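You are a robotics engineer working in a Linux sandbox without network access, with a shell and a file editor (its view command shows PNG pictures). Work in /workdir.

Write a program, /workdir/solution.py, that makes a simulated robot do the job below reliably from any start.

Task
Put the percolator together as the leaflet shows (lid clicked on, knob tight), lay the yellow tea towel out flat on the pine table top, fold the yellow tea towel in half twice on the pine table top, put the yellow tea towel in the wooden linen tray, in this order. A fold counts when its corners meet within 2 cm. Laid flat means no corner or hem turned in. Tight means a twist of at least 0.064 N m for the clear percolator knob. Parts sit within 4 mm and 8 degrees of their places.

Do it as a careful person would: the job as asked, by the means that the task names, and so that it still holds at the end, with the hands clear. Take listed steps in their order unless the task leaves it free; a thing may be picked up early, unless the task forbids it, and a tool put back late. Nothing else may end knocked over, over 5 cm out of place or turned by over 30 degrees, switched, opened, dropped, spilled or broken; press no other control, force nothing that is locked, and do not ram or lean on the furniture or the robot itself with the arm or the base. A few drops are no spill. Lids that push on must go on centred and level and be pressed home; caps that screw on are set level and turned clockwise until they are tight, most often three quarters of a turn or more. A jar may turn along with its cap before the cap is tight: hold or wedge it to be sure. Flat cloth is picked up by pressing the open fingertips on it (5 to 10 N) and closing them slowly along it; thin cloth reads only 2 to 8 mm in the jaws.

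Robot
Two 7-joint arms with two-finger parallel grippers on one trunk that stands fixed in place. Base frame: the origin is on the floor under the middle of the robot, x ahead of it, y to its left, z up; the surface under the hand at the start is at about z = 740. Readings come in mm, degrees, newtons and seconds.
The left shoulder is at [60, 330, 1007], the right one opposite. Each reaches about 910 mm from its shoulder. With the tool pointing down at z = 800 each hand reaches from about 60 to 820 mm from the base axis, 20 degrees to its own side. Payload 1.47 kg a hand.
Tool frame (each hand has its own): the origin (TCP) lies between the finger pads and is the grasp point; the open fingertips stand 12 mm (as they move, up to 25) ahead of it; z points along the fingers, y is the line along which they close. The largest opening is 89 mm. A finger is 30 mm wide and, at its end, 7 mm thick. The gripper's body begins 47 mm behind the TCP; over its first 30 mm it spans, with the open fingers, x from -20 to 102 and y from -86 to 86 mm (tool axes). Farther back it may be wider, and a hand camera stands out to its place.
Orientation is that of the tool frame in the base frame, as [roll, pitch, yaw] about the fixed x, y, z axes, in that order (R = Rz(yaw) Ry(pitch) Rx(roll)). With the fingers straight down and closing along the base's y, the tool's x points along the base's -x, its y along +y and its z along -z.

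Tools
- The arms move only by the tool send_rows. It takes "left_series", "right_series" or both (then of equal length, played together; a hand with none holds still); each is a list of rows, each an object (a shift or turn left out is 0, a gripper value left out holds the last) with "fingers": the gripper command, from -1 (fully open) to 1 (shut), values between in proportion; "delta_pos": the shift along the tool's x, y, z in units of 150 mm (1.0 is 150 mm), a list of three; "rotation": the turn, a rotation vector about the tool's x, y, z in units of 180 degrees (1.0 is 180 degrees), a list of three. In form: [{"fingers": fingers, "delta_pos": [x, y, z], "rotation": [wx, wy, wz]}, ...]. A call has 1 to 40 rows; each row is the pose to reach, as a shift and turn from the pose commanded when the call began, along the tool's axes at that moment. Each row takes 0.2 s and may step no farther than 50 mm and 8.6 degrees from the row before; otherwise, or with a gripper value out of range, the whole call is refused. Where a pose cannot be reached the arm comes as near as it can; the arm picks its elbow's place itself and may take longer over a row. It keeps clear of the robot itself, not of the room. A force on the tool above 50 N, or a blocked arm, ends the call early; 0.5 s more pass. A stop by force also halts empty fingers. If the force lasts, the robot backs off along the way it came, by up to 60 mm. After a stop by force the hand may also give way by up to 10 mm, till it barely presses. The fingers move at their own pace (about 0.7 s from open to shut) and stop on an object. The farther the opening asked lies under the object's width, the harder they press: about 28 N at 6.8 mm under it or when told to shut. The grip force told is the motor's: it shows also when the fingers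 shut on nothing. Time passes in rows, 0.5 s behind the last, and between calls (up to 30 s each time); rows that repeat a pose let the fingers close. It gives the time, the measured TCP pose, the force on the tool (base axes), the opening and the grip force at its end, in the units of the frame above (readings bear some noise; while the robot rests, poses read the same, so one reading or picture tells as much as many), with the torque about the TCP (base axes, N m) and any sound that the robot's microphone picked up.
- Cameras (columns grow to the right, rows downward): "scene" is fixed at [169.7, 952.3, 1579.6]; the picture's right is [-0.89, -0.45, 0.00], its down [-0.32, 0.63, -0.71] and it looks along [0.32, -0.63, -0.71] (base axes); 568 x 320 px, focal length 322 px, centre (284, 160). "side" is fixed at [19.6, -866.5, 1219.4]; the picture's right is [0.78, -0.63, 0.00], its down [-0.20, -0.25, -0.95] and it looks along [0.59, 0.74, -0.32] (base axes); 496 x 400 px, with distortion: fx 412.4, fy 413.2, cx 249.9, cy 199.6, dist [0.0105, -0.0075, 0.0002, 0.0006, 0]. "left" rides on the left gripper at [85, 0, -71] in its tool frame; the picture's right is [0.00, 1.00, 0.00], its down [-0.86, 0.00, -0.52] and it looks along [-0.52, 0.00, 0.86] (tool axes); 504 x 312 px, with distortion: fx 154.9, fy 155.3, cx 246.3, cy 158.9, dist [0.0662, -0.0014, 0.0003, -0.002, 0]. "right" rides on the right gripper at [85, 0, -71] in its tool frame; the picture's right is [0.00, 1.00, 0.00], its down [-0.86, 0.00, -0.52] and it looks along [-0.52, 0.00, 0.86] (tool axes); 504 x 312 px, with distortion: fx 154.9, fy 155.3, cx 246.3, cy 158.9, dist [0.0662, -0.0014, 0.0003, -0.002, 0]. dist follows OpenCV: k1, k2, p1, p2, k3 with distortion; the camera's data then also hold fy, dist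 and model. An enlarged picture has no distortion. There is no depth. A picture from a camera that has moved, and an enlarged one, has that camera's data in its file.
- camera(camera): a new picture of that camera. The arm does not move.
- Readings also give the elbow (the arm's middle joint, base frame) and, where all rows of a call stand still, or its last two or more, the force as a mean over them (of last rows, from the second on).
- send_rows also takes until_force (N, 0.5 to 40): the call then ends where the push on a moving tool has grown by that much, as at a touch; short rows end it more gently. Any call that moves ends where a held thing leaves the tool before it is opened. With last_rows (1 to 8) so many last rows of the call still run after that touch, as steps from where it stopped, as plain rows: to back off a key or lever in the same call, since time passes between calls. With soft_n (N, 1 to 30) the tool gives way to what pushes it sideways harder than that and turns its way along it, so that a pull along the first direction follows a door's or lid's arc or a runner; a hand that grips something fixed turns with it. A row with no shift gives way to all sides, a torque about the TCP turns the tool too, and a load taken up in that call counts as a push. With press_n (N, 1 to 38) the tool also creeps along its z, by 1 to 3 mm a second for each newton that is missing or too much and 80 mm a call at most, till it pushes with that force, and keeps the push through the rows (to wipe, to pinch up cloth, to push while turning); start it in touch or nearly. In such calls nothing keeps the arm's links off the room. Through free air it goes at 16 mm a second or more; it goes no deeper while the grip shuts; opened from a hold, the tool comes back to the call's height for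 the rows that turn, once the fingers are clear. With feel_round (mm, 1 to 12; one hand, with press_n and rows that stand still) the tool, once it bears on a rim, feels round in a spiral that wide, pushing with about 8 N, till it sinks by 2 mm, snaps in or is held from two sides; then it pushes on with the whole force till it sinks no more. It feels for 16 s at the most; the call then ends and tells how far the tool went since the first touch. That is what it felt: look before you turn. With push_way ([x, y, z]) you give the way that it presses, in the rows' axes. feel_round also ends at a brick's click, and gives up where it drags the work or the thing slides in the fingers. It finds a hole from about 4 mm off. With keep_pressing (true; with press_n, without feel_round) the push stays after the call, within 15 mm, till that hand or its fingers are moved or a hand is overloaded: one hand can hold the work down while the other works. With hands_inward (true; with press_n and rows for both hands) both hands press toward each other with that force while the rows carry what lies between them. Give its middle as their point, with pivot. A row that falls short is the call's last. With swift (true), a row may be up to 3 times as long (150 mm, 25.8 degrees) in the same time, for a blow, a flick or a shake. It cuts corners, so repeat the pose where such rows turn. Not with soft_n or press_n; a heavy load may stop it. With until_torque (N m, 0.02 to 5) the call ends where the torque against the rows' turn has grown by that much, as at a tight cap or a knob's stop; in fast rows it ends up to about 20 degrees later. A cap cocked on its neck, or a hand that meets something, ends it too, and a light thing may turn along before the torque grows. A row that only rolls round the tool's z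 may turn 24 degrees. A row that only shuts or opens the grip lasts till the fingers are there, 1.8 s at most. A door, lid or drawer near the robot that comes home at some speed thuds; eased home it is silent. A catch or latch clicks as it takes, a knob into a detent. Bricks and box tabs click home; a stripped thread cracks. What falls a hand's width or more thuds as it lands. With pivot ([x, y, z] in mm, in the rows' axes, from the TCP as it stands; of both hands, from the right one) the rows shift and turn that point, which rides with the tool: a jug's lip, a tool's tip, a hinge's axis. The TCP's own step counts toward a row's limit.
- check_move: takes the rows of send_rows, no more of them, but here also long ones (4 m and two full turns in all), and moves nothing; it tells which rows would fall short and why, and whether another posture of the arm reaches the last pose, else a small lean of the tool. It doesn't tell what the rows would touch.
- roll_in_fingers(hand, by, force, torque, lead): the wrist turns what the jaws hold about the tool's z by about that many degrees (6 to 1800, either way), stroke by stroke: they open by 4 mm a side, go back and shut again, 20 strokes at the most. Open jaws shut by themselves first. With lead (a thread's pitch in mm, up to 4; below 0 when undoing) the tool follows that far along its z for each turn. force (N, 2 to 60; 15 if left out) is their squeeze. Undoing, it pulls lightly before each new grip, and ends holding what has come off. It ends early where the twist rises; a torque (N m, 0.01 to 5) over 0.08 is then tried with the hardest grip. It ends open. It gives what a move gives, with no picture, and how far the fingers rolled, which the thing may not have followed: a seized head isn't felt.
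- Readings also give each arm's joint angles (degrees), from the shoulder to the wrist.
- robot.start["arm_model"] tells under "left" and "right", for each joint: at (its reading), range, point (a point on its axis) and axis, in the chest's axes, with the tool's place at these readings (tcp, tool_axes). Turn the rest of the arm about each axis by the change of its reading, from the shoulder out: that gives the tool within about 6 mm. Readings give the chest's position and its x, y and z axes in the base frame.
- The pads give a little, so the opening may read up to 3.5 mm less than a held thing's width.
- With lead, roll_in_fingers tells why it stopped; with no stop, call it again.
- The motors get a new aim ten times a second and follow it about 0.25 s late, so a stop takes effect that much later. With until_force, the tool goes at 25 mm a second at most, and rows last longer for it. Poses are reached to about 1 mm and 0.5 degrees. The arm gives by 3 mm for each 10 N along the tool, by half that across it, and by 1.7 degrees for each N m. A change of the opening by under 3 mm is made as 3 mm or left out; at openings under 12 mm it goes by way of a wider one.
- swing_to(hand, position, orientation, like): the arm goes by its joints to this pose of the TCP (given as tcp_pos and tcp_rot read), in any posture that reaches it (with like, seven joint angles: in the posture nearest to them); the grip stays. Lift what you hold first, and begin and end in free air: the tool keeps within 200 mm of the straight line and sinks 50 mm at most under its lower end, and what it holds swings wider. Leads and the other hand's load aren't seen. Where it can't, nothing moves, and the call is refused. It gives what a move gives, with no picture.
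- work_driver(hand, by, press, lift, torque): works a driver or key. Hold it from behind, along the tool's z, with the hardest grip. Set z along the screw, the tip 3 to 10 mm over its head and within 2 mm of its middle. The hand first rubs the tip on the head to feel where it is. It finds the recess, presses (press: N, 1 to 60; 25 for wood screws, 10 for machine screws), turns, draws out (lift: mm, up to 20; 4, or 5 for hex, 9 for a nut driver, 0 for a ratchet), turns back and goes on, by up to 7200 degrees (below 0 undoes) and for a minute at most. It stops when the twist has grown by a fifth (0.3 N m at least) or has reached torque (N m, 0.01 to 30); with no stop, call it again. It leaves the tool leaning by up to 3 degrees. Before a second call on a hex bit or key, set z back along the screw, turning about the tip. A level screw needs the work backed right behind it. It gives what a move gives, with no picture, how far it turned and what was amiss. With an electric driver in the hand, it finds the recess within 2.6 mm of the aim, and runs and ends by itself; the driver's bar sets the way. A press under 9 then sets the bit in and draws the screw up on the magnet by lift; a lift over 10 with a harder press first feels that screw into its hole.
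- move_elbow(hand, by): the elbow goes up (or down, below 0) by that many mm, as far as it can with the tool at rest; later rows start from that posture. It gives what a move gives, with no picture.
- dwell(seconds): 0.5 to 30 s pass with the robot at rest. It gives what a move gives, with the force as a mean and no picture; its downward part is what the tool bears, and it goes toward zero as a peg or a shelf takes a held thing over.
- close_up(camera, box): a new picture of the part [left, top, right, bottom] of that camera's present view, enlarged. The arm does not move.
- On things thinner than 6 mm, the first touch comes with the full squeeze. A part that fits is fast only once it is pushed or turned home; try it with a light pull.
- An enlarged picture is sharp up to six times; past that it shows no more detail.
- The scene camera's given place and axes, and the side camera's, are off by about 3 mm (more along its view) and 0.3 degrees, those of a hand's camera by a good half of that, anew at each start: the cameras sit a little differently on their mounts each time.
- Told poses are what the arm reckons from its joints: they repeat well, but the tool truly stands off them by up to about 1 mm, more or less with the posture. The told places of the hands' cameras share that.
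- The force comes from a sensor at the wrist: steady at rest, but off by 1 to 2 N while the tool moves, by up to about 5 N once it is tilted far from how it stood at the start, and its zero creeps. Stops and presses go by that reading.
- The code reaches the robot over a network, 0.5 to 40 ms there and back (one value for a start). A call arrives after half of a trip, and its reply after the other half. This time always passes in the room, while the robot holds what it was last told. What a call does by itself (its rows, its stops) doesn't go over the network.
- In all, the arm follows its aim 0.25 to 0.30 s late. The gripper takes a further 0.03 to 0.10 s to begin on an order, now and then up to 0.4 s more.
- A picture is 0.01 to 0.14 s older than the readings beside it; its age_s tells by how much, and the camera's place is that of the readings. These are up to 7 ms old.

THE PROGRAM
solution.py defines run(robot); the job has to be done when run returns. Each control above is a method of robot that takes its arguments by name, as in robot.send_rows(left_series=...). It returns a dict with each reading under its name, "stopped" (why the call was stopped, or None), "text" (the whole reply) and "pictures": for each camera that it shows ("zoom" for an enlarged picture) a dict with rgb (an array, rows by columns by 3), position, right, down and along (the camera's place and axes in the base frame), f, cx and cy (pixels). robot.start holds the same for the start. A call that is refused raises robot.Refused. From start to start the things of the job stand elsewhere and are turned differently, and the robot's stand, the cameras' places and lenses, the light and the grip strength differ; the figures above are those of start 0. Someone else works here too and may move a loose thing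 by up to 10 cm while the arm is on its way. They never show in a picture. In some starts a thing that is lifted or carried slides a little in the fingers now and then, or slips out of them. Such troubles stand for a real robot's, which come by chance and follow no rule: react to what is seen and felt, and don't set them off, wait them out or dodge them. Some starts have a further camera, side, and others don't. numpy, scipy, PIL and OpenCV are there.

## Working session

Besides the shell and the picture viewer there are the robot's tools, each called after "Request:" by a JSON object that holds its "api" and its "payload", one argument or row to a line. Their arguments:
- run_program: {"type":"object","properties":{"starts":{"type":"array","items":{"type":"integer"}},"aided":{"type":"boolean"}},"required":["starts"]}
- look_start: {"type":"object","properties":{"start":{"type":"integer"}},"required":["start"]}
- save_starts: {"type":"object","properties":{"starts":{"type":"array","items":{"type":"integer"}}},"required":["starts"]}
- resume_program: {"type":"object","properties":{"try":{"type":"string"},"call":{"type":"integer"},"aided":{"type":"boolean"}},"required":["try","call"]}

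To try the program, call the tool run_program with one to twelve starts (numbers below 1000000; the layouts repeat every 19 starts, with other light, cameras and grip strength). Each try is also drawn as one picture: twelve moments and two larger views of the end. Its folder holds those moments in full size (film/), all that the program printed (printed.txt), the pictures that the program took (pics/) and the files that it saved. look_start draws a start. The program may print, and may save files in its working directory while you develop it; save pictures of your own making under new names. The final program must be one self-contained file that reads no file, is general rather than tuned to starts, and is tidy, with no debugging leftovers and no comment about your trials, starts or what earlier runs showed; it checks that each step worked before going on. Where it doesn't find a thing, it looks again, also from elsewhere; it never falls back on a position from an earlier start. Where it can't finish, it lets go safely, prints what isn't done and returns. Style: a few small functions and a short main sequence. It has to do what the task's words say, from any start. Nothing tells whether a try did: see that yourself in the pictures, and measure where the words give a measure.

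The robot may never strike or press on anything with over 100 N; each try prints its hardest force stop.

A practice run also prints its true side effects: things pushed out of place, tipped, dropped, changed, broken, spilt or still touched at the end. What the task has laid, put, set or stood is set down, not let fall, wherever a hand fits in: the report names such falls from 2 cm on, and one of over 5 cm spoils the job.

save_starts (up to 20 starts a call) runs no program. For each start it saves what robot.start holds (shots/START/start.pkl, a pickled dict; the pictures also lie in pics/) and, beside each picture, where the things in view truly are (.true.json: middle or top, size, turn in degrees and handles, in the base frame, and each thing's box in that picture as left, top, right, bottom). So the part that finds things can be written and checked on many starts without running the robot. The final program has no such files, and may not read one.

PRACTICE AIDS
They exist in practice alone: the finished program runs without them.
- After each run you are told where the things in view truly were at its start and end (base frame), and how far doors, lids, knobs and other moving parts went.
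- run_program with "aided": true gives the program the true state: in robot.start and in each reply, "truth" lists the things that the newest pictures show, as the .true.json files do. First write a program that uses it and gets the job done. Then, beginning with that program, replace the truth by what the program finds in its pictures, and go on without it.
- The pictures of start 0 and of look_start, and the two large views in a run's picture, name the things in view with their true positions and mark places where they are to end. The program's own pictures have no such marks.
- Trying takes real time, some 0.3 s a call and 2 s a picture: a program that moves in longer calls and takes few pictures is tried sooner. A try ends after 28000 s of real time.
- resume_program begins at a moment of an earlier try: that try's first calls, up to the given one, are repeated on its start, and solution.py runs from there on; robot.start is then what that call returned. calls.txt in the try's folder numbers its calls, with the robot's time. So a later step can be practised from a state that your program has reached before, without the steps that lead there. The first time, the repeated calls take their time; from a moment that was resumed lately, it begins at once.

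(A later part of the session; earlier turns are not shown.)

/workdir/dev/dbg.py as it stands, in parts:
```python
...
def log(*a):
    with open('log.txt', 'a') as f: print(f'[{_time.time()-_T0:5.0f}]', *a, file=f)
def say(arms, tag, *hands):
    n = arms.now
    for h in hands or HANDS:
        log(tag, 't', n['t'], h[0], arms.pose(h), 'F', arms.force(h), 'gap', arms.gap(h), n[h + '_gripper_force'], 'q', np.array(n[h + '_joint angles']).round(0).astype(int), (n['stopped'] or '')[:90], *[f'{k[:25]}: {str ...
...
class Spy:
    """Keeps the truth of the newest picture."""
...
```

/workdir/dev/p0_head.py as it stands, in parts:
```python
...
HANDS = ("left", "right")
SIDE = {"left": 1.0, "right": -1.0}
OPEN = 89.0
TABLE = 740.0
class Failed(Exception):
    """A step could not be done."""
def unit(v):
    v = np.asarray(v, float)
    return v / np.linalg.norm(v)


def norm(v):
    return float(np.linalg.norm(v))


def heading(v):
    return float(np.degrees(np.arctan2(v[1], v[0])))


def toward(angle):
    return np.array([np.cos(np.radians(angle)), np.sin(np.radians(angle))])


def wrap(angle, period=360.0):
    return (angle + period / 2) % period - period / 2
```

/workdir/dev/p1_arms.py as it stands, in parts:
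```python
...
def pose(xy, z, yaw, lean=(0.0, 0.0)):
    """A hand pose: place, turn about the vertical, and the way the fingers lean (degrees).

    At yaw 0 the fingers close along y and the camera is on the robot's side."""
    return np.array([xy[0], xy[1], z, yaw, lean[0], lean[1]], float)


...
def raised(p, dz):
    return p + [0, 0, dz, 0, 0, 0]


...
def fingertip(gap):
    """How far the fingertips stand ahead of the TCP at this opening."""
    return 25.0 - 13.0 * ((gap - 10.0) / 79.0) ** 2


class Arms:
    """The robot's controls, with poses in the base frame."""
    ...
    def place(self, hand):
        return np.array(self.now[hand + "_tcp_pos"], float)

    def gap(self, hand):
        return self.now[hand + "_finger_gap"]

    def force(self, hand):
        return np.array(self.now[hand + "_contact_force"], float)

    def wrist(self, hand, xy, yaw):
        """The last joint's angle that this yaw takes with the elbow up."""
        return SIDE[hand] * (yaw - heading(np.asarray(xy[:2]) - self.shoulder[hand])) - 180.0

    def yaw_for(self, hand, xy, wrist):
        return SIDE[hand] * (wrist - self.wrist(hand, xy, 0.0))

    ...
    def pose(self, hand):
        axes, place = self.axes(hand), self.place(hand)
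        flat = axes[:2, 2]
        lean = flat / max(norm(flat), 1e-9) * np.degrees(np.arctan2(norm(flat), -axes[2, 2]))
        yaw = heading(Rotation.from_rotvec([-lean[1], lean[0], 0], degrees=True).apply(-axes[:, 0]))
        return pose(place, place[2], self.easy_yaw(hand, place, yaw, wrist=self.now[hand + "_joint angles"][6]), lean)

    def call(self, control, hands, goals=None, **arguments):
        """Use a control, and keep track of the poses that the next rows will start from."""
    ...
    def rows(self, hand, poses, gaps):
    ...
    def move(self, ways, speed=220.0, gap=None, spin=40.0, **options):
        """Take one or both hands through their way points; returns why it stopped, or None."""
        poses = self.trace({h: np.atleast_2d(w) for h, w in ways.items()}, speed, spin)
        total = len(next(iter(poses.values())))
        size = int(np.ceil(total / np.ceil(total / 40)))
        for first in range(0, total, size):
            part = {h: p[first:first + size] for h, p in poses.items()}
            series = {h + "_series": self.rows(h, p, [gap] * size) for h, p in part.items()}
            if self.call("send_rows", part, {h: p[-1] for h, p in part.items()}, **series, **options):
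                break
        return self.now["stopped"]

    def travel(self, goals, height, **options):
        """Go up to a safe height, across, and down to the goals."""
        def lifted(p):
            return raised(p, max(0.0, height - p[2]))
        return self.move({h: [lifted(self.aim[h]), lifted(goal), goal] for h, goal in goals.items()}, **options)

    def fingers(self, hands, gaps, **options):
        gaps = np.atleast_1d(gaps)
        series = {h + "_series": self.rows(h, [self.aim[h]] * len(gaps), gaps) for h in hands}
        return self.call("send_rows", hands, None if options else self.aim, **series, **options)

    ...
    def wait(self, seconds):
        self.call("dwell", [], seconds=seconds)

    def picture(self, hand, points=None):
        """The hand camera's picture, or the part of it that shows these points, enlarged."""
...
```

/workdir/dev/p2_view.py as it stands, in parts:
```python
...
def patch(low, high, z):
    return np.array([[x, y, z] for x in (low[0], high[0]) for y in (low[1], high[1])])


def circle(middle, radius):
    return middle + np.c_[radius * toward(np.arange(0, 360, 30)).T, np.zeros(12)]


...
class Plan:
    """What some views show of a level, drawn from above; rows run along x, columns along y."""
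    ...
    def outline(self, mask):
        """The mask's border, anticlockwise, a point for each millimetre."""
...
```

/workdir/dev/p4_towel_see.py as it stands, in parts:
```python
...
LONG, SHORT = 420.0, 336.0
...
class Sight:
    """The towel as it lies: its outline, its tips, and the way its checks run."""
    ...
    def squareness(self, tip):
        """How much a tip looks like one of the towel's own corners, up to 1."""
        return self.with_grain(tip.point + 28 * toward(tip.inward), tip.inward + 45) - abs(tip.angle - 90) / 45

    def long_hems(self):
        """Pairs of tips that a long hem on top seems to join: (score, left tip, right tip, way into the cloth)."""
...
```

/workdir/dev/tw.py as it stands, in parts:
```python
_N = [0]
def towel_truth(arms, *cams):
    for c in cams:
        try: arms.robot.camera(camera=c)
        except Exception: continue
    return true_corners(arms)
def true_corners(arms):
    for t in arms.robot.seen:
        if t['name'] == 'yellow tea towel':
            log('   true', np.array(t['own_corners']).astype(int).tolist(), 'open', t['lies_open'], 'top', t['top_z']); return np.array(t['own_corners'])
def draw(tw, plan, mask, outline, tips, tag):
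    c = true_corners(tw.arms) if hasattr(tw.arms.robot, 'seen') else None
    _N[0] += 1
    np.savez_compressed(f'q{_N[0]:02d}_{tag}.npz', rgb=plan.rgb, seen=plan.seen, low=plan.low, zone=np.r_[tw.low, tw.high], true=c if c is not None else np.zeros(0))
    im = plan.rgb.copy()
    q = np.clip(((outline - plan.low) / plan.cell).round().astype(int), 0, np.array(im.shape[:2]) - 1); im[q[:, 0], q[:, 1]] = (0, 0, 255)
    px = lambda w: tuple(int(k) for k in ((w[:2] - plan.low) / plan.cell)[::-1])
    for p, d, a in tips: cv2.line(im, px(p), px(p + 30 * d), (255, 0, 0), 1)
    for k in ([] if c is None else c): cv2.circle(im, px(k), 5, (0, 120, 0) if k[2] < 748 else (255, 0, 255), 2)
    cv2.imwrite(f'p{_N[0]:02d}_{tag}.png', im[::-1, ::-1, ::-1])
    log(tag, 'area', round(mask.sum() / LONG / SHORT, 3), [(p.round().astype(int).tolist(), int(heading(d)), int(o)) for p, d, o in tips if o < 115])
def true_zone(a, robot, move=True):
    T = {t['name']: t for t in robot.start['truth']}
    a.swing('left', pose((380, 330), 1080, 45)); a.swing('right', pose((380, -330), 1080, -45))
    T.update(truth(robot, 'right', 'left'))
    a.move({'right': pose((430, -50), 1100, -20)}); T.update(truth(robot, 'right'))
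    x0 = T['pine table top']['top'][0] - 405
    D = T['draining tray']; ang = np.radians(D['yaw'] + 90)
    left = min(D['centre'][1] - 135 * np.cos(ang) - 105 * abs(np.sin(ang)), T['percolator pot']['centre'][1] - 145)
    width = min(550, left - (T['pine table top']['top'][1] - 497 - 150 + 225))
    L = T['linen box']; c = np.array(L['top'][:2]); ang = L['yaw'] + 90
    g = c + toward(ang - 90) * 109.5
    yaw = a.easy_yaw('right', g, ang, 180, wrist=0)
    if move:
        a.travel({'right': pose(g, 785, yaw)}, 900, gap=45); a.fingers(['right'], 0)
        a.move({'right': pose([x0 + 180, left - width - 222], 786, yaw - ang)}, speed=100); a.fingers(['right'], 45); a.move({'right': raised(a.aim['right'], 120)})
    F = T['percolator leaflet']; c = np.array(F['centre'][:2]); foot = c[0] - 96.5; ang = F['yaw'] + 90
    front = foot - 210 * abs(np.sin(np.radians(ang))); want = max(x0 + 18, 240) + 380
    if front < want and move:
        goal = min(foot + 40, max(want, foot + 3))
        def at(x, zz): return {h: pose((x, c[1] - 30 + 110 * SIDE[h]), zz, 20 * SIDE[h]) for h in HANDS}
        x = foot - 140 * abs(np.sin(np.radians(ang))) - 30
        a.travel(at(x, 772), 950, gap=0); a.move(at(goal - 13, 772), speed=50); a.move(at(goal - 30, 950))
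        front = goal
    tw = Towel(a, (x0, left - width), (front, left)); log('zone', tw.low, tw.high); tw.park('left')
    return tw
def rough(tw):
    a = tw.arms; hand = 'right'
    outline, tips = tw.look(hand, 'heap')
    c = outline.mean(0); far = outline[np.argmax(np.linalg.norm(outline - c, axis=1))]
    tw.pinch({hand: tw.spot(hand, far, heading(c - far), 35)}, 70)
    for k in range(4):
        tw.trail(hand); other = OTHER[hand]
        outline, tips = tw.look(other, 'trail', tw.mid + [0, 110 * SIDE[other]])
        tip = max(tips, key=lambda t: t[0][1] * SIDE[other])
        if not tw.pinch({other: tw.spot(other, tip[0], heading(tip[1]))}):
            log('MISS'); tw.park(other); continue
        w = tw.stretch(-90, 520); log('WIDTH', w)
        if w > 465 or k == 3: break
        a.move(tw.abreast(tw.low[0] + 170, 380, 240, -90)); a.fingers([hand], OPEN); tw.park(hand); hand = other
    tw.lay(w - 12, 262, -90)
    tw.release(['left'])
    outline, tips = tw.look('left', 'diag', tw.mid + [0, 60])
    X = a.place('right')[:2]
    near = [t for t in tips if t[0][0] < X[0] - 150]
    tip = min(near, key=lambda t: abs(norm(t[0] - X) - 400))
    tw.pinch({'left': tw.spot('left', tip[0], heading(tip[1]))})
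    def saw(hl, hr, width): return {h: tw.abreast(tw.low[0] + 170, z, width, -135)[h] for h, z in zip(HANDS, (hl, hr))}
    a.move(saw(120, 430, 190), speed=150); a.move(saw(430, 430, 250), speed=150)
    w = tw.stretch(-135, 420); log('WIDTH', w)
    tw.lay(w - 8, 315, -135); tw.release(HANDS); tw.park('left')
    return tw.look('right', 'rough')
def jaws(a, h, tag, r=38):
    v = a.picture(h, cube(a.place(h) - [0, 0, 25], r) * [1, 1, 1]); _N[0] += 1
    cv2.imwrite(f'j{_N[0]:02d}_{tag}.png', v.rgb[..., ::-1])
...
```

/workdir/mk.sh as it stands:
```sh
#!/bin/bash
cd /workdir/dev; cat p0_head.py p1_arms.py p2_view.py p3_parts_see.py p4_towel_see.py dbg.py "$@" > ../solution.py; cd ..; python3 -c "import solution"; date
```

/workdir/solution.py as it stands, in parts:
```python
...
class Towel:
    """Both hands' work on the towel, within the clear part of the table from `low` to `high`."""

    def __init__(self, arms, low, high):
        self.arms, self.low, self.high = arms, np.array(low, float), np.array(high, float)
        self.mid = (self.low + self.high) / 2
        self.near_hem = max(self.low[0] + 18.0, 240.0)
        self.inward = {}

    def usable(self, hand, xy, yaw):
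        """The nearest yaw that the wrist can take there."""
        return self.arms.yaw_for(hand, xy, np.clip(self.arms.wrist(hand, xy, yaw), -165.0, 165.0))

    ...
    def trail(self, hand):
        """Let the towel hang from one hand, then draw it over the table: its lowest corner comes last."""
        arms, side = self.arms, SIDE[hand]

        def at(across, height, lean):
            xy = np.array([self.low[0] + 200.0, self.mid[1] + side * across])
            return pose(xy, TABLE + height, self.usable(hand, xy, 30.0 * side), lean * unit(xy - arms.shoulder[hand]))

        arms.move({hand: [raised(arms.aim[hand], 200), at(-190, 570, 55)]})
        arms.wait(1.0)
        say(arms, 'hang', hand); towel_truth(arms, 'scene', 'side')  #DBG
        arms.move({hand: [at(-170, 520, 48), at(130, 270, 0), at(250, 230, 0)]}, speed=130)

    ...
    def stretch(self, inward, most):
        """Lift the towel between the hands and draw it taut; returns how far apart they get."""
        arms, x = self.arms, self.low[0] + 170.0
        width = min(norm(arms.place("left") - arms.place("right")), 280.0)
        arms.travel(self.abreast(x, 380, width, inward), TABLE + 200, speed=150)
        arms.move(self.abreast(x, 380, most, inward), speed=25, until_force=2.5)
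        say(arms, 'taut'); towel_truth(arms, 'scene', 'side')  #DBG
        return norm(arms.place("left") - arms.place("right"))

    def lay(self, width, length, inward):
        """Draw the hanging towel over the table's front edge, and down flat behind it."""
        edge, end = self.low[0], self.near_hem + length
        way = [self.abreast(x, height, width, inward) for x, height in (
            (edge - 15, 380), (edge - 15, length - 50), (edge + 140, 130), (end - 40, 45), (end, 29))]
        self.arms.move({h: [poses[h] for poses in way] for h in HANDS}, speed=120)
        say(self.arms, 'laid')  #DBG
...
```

```bash
cd /workdir/dev; python3 - <<'EOF'
s=open('p1_arms.py').read()
s=s.replace('''            if self.call("send_rows", part, {h: p[-1] for h, p in part.items()}, **series, **options):
                break
        return self.now["stopped"]
''','''            if self.call("send_rows", part, {h: p[-1] for h, p in part.items()}, **series, **options):
                return self.now["stopped"]
            if any(norm(self.place(h) - p[-1][:3]) > 15 for h, p in part.items()):
                log('SHORT', {h: (self.place(h), p[-1]) for h, p in part.items()}, [str(v)[:150] for k, v in self.now.items() if 'reach' in k])  #DBG
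                return "out of reach"
        return None
''')
open('p1_arms.py','w').write(s)
s=open('tw.py').read()
a=s.index('def draw(');b=s.index('def true_zone')
s=s[:a]+'''def draw(tw, S, tag):
    plan = S.plan; c = true_corners(tw.arms) if hasattr(tw.arms.robot, 'seen') else None
    _N[0] += 1
    np.savez_compressed(f'q{_N[0]:02d}_{tag}.npz', rgb=plan.rgb, seen=plan.seen, low=plan.low, zone=np.r_[tw.low, tw.high], true=c if c is not None else np.zeros(0))
    im = plan.rgb.copy()
    q = np.clip(((S.outline - plan.low) / plan.cell).round().astype(int), 0, np.array(im.shape[:2]) - 1); im[q[:, 0], q[:, 1]] = (0, 0, 255)
    px = lambda w: tuple(int(k) for k in ((w[:2] - plan.low) / plan.cell)[::-1])
    for t in S.tips: cv2.line(im, px(t.point), px(t.point + 30 * toward(t.inward)), (255, 0, 0), 2)
    for k in ([] if c is None else c): cv2.circle(im, px(k), 6, (0, 120, 0) if k[2] < 748 else (255, 0, 255), 2)
    hems = S.long_hems()
    for h in hems[:1]: cv2.line(im, px(h[1].point), px(h[2].point), (0, 255, 255) if h[0] > 0.7 else (90, 90, 90), 2)
    cv2.imwrite(f'p{_N[0]:02d}_{tag}.png', im[::-1, ::-1, ::-1])
    log(f'LOOK{_N[0]}', tag, 'area', round(S.mask.sum() / LONG / SHORT, 3), 'hems', [round(h[0], 2) for h in hems[:3]])
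'''+s[b:]
a=s.index('def rough(');b=s.index('def jaws(')
s=s[:a]+s[b:]
open('tw.py','w').write(s)
EOF
cat > p6_towel.py <<'EOF'
# ---------------------------------------------------------------- handling the towel

OTHER = {"left": "right", "right": "left"}
PINCH = 34.0


class Towel:
    """Both hands' work on the towel, within the clear part of the table from `low` to `high`."""

    def __init__(self, arms, low, high):
        self.arms, self.low, self.high = arms, np.array(low, float), np.array(high, float)
        self.mid = (self.low + self.high) / 2
        self.near_hem = max(self.low[0] + 18.0, 240.0)
        self.level_yaw = {}

    def usable(self, hand, xy, yaw):
        """The nearest yaw that the wrist can take there."""
        return self.arms.yaw_for(hand, xy, np.clip(self.arms.wrist(hand, xy, yaw), -165.0, 165.0))

    def park(self, hand):
        self.arms.travel({hand: pose((300, 520 * SIDE[hand]), TABLE + 340, 70 * SIDE[hand])}, TABLE + 260, gap=OPEN)

    def look(self, hand, tag, centre=None):
        xy = (self.mid if centre is None else centre) + [55.0, 0.0]
        self.arms.travel({hand: pose(xy, TABLE + 420, self.usable(hand, xy, 0.0), (-11, 0))}, TABLE + 260, gap=OPEN)
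        low, high = self.low - [10, 40], self.high + [10, 40]
        plan = Plan([self.arms.picture(hand, patch(low, high, TABLE))], low, high, TABLE + 1)
        sight = Sight(plan, (plan.xy[..., 0] > self.low[0] + 2) & (plan.xy[..., 0] < self.high[0] - 2))
        draw(self, sight, tag)  #DBG
        return sight

    def spot(self, hand, xy, closing, span):
        """The pose for a pinch that closes along `closing`, of cloth that will be drawn taut along `span`."""
        turn = wrap(-90.0 * SIDE[hand] - span)
        choices = [closing + 90.0 + k * 180.0 for k in range(-4, 4)]

        def strain(yaw):
            beyond = max(0.0, abs(self.arms.wrist(hand, xy, yaw)) - 165.0)
            return 50 * beyond + abs(SIDE[hand] * (yaw + turn) - 60.0)

        yaw = min(choices, key=strain)
        self.level_yaw[hand] = yaw + turn
        return pose(xy, TABLE, yaw)

    def tip_spot(self, hand, tip, span=None):
        span = tip.inward if span is None else span
        return self.spot(hand, tip.point + 20.0 * toward(tip.inward), tip.inward, span)

    def hem_spot(self, hand, corner, along, inward):
        return self.spot(hand, corner + 16.0 * toward(along) + (PINCH / 2 - 3.0) * toward(inward), inward, along)

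    def pinch(self, spots, gap=PINCH):
        arms = self.arms
        spots = {h: raised(p, fingertip(gap)) for h, p in spots.items()}
        arms.travel({h: raised(p, 25) for h, p in spots.items()}, TABLE + 200, gap=gap)
        arms.move({h: raised(p, 3) for h, p in spots.items()}, speed=25, until_force=7)
        arms.fingers(spots, [gap, gap, gap, 0, 0], press_n=7)
        say(arms, 'shut', *spots)  #DBG
        arms.move({h: raised(arms.aim[h], 25) for h in spots}, speed=60)
        self.check_hold(spots)

    def check_hold(self, hands):
        if min(self.arms.gap(h) for h in hands) < 0.8:
            raise Failed("the towel is not in the hand")

    def carry(self, ways, speed=130.0):
        if self.arms.move(ways, speed=speed):
            raise Failed("the towel could not be carried on")
        self.check_hold(ways)

    def release(self, hands, gap=50.0):
        self.arms.fingers(hands, gap)
        self.arms.move({h: raised(self.arms.aim[h], 110) for h in hands}, speed=100)

    def trail(self, hand):
        """Let the towel hang from one hand, then draw it over the table: its lowest corner comes last."""
        arms, side = self.arms, SIDE[hand]

        def at(across, height, lean):
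            xy = np.array([self.low[0] + 200.0, self.mid[1] + side * across])
            return pose(xy, TABLE + height, self.usable(hand, xy, 30.0 * side), lean * unit(xy - arms.shoulder[hand]))

        self.carry({hand: [raised(arms.aim[hand], 200), at(-190, 570, 55)]}, speed=200)
        arms.wait(1.0)
        self.carry({hand: [at(-170, 520, 48), at(130, 270, 0), at(250, 230, 0)]})

    def abreast(self, x, height, width, lean=0.0):
        """Poses for the hands side by side."""
        places = {h: np.array([x, self.mid[1] + SIDE[h] * width / 2]) for h in HANDS}
        return {h: pose(xy, TABLE + height, self.usable(h, xy, self.level_yaw[h]), (lean, 0)) for h, xy in places.items()}

    def carry_abreast(self, *stations):
        way = [self.abreast(*station) for station in stations]
        self.carry({h: [poses[h] for poses in way] for h in HANDS})

    def stretch(self, most):
        """Lift the towel between the hands and draw it taut; returns how far apart they get."""
        arms, x = self.arms, self.low[0] + 170.0
        width = min(norm(arms.place("left") - arms.place("right")), 280.0)
        self.carry({h: raised(arms.aim[h], max(0.0, TABLE + 120 - arms.aim[h][2])) for h in HANDS})
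        self.carry_abreast((x, 400, width))
        arms.move(self.abreast(x, 400, most), speed=25, until_force=2.0)
        width = norm(arms.place("left") - arms.place("right"))
        log('WIDTH', round(width), arms.gap('left'), arms.gap('right'), arms.force('left'), [round(arms.aim[h][3]) for h in HANDS]); towel_truth(arms, 'side', 'scene')  #DBG
        return width

    def lay(self, width, length):
        """Draw the hanging towel over the table's front edge, and down flat behind it."""
        edge, end = self.low[0], self.near_hem + 322.0
        self.carry_abreast((edge - 15, 380, width, -22), (edge - 15, length - 40, width, -22), (edge + 140, 130, width),
                           (end - 40, 45, width), (end, 29, width))
        self.release(HANDS)

    def lay_by_hem(self, sight, left, right, inward):
        """Take a long hem by its ends and lay the towel down from it."""
        spots = {}
        for hand, tip, far in (("left", left, right), ("right", right, left)):
            along = heading(far.point - tip.point)
            if sight.squareness(tip) > 0.4:
                swing = 45.0 * np.sign(wrap(inward - along))
                spots[hand] = self.hem_spot(hand, tip.point, tip.inward - swing, tip.inward + swing)
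            else:
                spots[hand] = self.tip_spot(hand, tip, along)
        self.pinch(spots)
        self.lay(self.stretch(LONG) - 6, SHORT - 14)

    def lay_by_diagonal(self, sight):
        """Hang the towel from a tip, take the corner that trails, and lay it down from these two."""
        middle = sight.outline.mean(0)
        tip = max(sight.tips, key=lambda t: sight.squareness(t) + norm(t.point - middle) / 100)
        self.pinch({"right": self.tip_spot("right", tip)})
        self.trail("right")
        self.level_yaw["right"] = self.level_yaw["right"]
        tips = self.look("left", "trail", self.mid + [0, 110]).tips
        self.pinch({"left": self.tip_spot("left", max(tips, key=lambda t: t.point[1]))})
        self.lay(self.stretch(self.high[1] - self.low[1] - 40) - 12, 260)

    def drop_all(self):
        """Lower whatever the hands hold, and let it go."""
        holding = [h for h in HANDS if 0.8 < self.arms.gap(h) < 20]
        if len(holding) == 2:
            self.arms.move(self.abreast(self.low[0] + 250, 150, 260))
            self.arms.move(self.abreast(self.low[0] + 250, 60, 260))
        elif holding:
            hand = holding[0]
            self.park(OTHER[hand])
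            self.arms.travel({hand: pose(self.mid, TABLE + 80, self.usable(hand, self.mid, self.arms.aim[hand][3]))}, TABLE + 350)
        self.arms.fingers(HANDS, 60.0)

    def spread(self, rounds=5):
        for _ in range(rounds):
            self.park("left")
            sight = self.look("right", "top")
            hems = sight.long_hems()
            try:
                if sight.mask.sum() > 0.975 * LONG * SHORT:
                    return log('FLAT')
                if hems and hems[0][0] > 0.7:
                    self.lay_by_hem(sight, *hems[0][1:])
                else:
                    self.lay_by_diagonal(sight)
            except Failed as trouble:
                log('TROUBLE', trouble)  #DBG
                self.drop_all()
        self.park("left")
        self.look("right", "end")
EOF
cat > e10.py <<'EOF'
def run(robot):
    a = Arms(Spy(robot)); tw = true_zone(a, robot); tw.spread(4)
EOF
cd ..; ./mk.sh p6_towel.py tw.py e10.py
```

```text
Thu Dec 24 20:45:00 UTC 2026
```

Request:
{"api": "run_program", "payload": {
  "starts": [0,7,12,4],
  "aided": true
}}

```text
start 0: the program ran to its end; ended at 175 s after 78 calls; force stops 0; side effects: linen box was pushed out of place; picture: runs/020_start0/film.png
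truly, at the start (base frame, mm): percolator pot middle [642.0, 453.0, 802.0], turned -110.0 degrees; pump stem middle [478.0, 328.0, 808.0], turned -87.0 degrees; grounds basket middle [470.0, 421.0, 764.0], turned -87.0 degrees; spreader plate middle [367.0, 337.0, 750.0], turned -87.0 degrees; percolator lid middle [365.0, 462.0, 756.0], turned -87.0 degrees; clear percolator knob middle [468.0, 510.0, 758.0], turned -87.0 degrees; yellow tea towel middle [495.0, 66.0, 764.0], its own corners [[411.0, -12.0, 741.0], [472.0, 118.0, 741.0], [432.0, 136.0, 741.0], [576.0, -43.0, 741.0]], 21% lying open; pine table top top [670.0, 98.0, 740.0], turned 90.0 degrees; linen box top [506.0, -154.0, 746.0], turned -92.0 degrees; wooden linen tray middle [506.0, -154.0, 762.0], turned -92.0 degrees; draining tray middle [415.0, 415.0, 746.0], turned -87.0 degrees; percolator leaflet middle [770.0, 98.0, 873.0], turned -90.0 degrees
truly, at the end (base frame, mm): percolator pot middle [642.0, 453.0, 802.0], turned -110.0 degrees; pump stem middle [478.0, 328.0, 808.0], turned -87.0 degrees; grounds basket middle [470.0, 421.0, 764.0], turned -87.0 degrees; spreader plate middle [367.0, 337.0, 750.0], turned -87.0 degrees; percolator lid middle [365.0, 462.0, 756.0], turned -87.0 degrees; clear percolator knob middle [468.0, 510.0, 758.0], turned -87.0 degrees; yellow tea towel middle [481.0, 7.0, 742.0], its own corners [[348.0, 240.0, 741.0], [309.0, -188.0, 753.0], [587.0, -217.0, 747.0], [591.0, 196.0, 743.0]], 88% lying open; pine table top top [670.0, 98.0, 740.0], turned 90.0 degrees; linen box top [445.0, -389.0, 746.0], turned -90.0 degrees; draining tray middle [415.0, 415.0, 746.0], turned -87.0 degrees; percolator leaflet middle [770.0, 98.0, 873.0], turned -90.0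 degrees

start 7: the program ran to its end; ended at 181 s after 76 calls; force stops 0; side effects: linen box was pushed out of place; picture: runs/020_start7/film.png
truly, at the start (base frame, mm): percolator pot middle [583.0, 284.0, 802.0], turned 156.0 degrees; pump stem middle [394.0, 192.0, 808.0], turned -94.0 degrees; grounds basket middle [398.0, 285.0, 764.0], turned -94.0 degrees; spreader plate middle [286.0, 215.0, 750.0], turned -94.0 degrees; percolator lid middle [299.0, 340.0, 756.0], turned -94.0 degrees; clear percolator knob middle [408.0, 374.0, 758.0], turned -94.0 degrees; yellow tea towel middle [450.0, -7.0, 768.0], its own corners [[366.0, -70.0, 741.0], [448.0, 29.0, 741.0], [396.0, 70.0, 741.0], [527.0, -123.0, 741.0]], 20% lying open; pine table top top [620.0, -2.0, 740.0], turned 90.0 degrees; linen box top [399.0, -338.0, 746.0], turned -98.0 degrees; draining tray middle [343.0, 286.0, 746.0], turned -94.0 degrees; percolator leaflet middle [697.0, -21.0, 873.0], turned -93.0 degrees; wooden linen tray middle [399.0, -338.0, 762.0], turned -98.0 degrees
truly, at the end (base frame, mm): percolator pot middle [583.0, 284.0, 802.0], turned 156.0 degrees; pump stem middle [394.0, 192.0, 808.0], turned -94.0 degrees; grounds basket middle [398.0, 285.0, 764.0], turned -94.0 degrees; spreader plate middle [286.0, 215.0, 750.0], turned -94.0 degrees; percolator lid middle [299.0, 340.0, 756.0], turned -94.0 degrees; clear percolator knob middle [408.0, 374.0, 758.0], turned -94.0 degrees; yellow tea towel middle [379.0, 40.0, 762.0], its own corners [[251.0, 86.0, 741.0], [296.0, 81.0, 741.0], [396.0, -160.0, 741.0], [329.0, 101.0, 743.0]], 24% lying open; pine table top top [620.0, -2.0, 740.0], turned 90.0 degrees; linen box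 top [396.0, -524.0, 746.0], turned -90.0 degrees; draining tray middle [343.0, 286.0, 746.0], turned -94.0 degrees; percolator leaflet middle [718.0, -18.0, 873.0], turned -90.0 degrees; nylon bearing ring middle [555.0, 655.0, 744.0], turned -90.0 degrees

start 12: the program ran to its end; ended at 195 s after 84 calls; force stops 0; side effects: linen box was pushed out of place; picture: runs/020_start12/film.png
truly, at the start (base frame, mm): percolator pot middle [561.0, 339.0, 802.0], turned -48.0 degrees; pump stem middle [406.0, 251.0, 808.0], turned -87.0 degrees; grounds basket middle [399.0, 343.0, 764.0], turned -87.0 degrees; spreader plate middle [296.0, 260.0, 750.0], turned -87.0 degrees; percolator lid middle [293.0, 385.0, 756.0], turned -87.0 degrees; clear percolator knob middle [397.0, 432.0, 758.0], turned -87.0 degrees; yellow tea towel middle [452.0, -18.0, 765.0], its own corners [[366.0, -88.0, 741.0], [435.0, 27.0, 743.0], [410.0, 65.0, 742.0], [537.0, -123.0, 741.0]], 21% lying open; pine table top top [620.0, -2.0, 740.0], turned 90.0 degrees; linen box top [452.0, -253.0, 746.0], turned -83.0 degrees; wooden linen tray middle [452.0, -253.0, 762.0], turned -83.0 degrees; draining tray middle [344.0, 338.0, 746.0], turned -87.0 degrees; percolator leaflet middle [720.0, -2.0, 873.0], turned -90.0 degrees
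truly, at the end (base frame, mm): percolator pot middle [561.0, 339.0, 802.0], turned -48.0 degrees; pump stem middle [406.0, 251.0, 808.0], turned -87.0 degrees; grounds basket middle [399.0, 343.0, 764.0], turned -87.0 degrees; spreader plate middle [296.0, 260.0, 750.0], turned -87.0 degrees; percolator lid middle [293.0, 385.0, 756.0], turned -87.0 degrees; clear percolator knob middle [397.0, 432.0, 758.0], turned -87.0 degrees; yellow tea towel middle [424.0, -78.0, 741.0], its own corners [[258.0, 140.0, 746.0], [263.0, -292.0, 741.0], [584.0, -296.0, 756.0], [583.0, 136.0, 757.0]], 100% lying open; pine table top top [620.0, -2.0, 740.0], turned 90.0 degrees; linen box top [395.0, -469.0, 746.0], turned -90.0 degrees; draining tray middle [344.0, 338.0, 746.0], turned -87.0 degrees; percolator leaflet middle [720.0, -2.0, 873.0], turned -90.0 degrees; nylon bearing ring middle [555.0, 655.0, 744.0], turned -90.0 degrees

start 4: the program ran to its end; ended at 127 s after 65 calls; force stops 0; side effects: linen box was pushed out of place; picture: runs/020_start4/film.png
truly, at the start (base frame, mm): percolator pot middle [597.0, 314.0, 802.0], turned -53.0 degrees; pump stem middle [441.0, 218.0, 808.0], turned -92.0 degrees; grounds basket middle [442.0, 311.0, 764.0], turned -92.0 degrees; spreader plate middle [332.0, 237.0, 750.0], turned -92.0 degrees; percolator lid middle [341.0, 362.0, 756.0], turned -92.0 degrees; clear percolator knob middle [448.0, 400.0, 758.0], turned -92.0 degrees; yellow tea towel middle [431.0, -59.0, 765.0], its own corners [[345.0, -129.0, 741.0], [420.0, 2.0, 741.0], [378.0, 32.0, 744.0], [528.0, -143.0, 741.0]], 20% lying open; pine table top top [670.0, -2.0, 740.0], turned 90.0 degrees; linen box top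 [485.0, -324.0, 746.0], turned -85.0 degrees; wooden linen tray middle [485.0, -324.0, 762.0], turned -85.0 degrees; draining tray middle [387.0, 310.0, 746.0], turned -92.0 degrees; percolator leaflet middle [766.0, -23.0, 873.0], turned -91.0 degrees
truly, at the end (base frame, mm): percolator pot middle [597.0, 314.0, 802.0], turned -53.0 degrees; pump stem middle [441.0, 218.0, 808.0], turned -92.0 degrees; grounds basket middle [442.0, 311.0, 764.0], turned -92.0 degrees; spreader plate middle [332.0, 237.0, 750.0], turned -92.0 degrees; percolator lid middle [341.0, 362.0, 756.0], turned -92.0 degrees; clear percolator knob middle [448.0, 400.0, 758.0], turned -92.0 degrees; yellow tea towel middle [475.0, -130.0, 757.0], its own corners [[487.0, -77.0, 770.0], [436.0, -126.0, 750.0], [466.0, -249.0, 741.0], [513.0, -119.0, 743.0]], 17% lying open; pine table top top [670.0, -2.0, 740.0], turned 90.0 degrees; linen box top [445.0, -494.0, 746.0], turned -90.0 degrees; draining tray middle [387.0, 310.0, 746.0], turned -92.0 degrees; percolator leaflet middle [766.0, -23.0, 873.0], turned -91.0 degrees
```

```bash
cd /workdir; cat > ev.sh <<'EOF'
#!/bin/bash
# ev.sh run : one line of events per start + montage of the plans (one row per start)
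for d in runs/$1_start*; do echo "== ${d#*_start}: $(cut -c9- $d/log.txt | python3 -c "
import sys,re
o=[]
for l in sys.stdin:
    l=l.strip()
    if l.startswith('shut'): o.append(l.split()[3]+re.search(r'gap (\S+)',l).group(1))
    elif l.startswith('LOOK'): o.append('|'+l[4:].replace(' area ',' ').replace(' hems ',' ').replace(', ',' '))
    elif l.startswith('WIDTH'): o.append('W'+l.split()[1])
    elif l[:4].isupper() and l[:4].isalpha(): o.append(l[:${2:-60}].replace('the towel ',''))
print(' '.join(o))")"; done
python3 - $1 ${3:-240} <<'EOF'
import sys,glob,cv2,numpy as np
w=int(sys.argv[2]); rows=[]; per=1900//w
for d in sorted(glob.glob(f'runs/{sys.argv[1]}_start*')):
    ims=[]
    for f in sorted(glob.glob(d+'/p[0-9]*.png')):
        i=cv2.resize(cv2.imread(f),(w,int(w*0.68)),interpolation=cv2.INTER_AREA); cv2.putText(i,d.split('start')[1]+':'+f.split('/')[-1][1:-4],(2,12),0,0.42,(255,255,255),1); ims.append(i)
    for k in range(0,len(ims),per): rows.append(np.hstack((ims[k:k+per]+[np.zeros_like(ims[0])]*per)[:per]))
if rows: cv2.imwrite('m0.png',np.vstack(rows))
EOF
EOF
chmod +x ev.sh
```

```text
bash: EOF: command not found
```

```bash
cd /workdir; rm ev.sh; cat > ev.py <<'EOF'
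#!/usr/bin/env python3
# ev.py RUN [thumb width] [starts] : one line of events per start + montage m0.png of the plans
import sys,glob,re,cv2,numpy as np
w=int(sys.argv[2]) if len(sys.argv)>2 else 270; rows=[]; per=1900//w
for d in sorted(glob.glob(f'runs/{sys.argv[1]}_start*')):
    s=d.split('start')[1]
    if len(sys.argv)>3 and s not in sys.argv[3].split(','): continue
    o=[]
    for l in open(d+'/log.txt'):
        l=l[8:].strip()
        if l.startswith('shut'): o.append(l.split()[3]+re.search(r'gap (\S+)',l).group(1))
        elif l.startswith('LOOK'): o.append('|'+l[4:].replace(' area ',' ').replace(' hems ',' ').replace(', ',' ').replace(' []',''))
        elif l.startswith('WIDTH'): o.append('W'+'/'.join(l.split()[1:4]))
        elif l[:4].isupper() and l[:4].isalpha(): o.append(re.sub(' +',' ',l)[:90].replace('the towel ',''))
    print('==',s,' '.join(o))
    ims=[]
    for f in sorted(glob.glob(d+'/p[0-9]*.png')):
        i=cv2.resize(cv2.imread(f),(w,int(w*0.68)),interpolation=cv2.INTER_AREA); cv2.putText(i,s+':'+f.split('/')[-1][1:-4],(2,12),0,0.42,(0,0,0),1); ims.append(i)
    for k in range(0,len(ims),per): rows.append(np.hstack((ims[k:k+per]+[np.zeros_like(ims[0])]*per)[:per]))
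if rows: cv2.imwrite('m0.png',np.vstack(rows))
EOF
chmod +x ev.py; ./ev.py 020
```

```text
== 0 SHORT {'right': (array([ 519.5, -27.6, 1151.3]), array([ 524.2, -0.3, 1160. , 0. , -11. ,  |1 top 0.211 r0.0 TROUBLE is not in the hand SHORT {'right': (array([ 511.9, 21.6, 1131.9]), array([ 524.2, -0.3, 1160. , 0. , -11. , 0 |2 top 0.215 r1.0 TROUBLE could not be carried on SHORT {'right': (array([ 513.8, 30.8, 1181.9]), array([ 524.2, -0.3, 1160. , 0. , -11. , 0 |3 top 0.212 r2.4 |4 trail 0.45 l2.4 W447/2.4/2.4 SHORT {'right': (array([ 533.1, -28.2, 1137.5]), array([ 524.2, -0.3, 1160. , 0. , -11. ,  |5 top 0.648 [1.1 0.91 0.89] l2.4 r2.4 W395/2.4/2.4 SHORT {'right': (array([ 535.8, -27.8, 1137.6]), array([ 524.2, -0.3, 1160. , 0. , -11. ,  |6 end 0.9 [1.14 1.03]
== 12 |1 top 0.21 r3.2 |2 trail 0.257 l2.0 W341/2.0/3.2 |3 top 0.546 [0.71 0.69 0.59] l0.0 r0.0 TROUBLE is not in the hand |4 top 0.555 [0.79 0.74 0.6] l6.9 r4.8 W330/3.2/2.4 |5 top 0.769 [1.04] l2.4 r2.4 W411/2.4/2.4 |6 end 1.051 [1.14 1.12]
== 4 |1 top 0.203 r2.9 SHORT {'left': (array([ 510.7, 22.9, 1155.6]), array([ 520.4, 4. , 1160. , 0. , -11. , 0.  |2 trail 0.352 l0.0 TROUBLE is not in the hand |3 top 0.159 r0.0 TROUBLE is not in the hand |4 top 0.174 r0.0 TROUBLE is not in the hand |5 top 0.175 r0.0 TROUBLE is not in the hand |6 end 0.174
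== 7 |1 top 0.211 r2.4 |2 trail 0.438 l2.7 W455/2.7/2.4 |3 top 0.626 [0.96 0.85 0.72] l2.1 r0.0 TROUBLE is not in the hand |4 top 0.328 r1.5 TROUBLE could not be carried on |5 top 0.246 r0.0 TROUBLE is not in the hand |6 end 0.245
```

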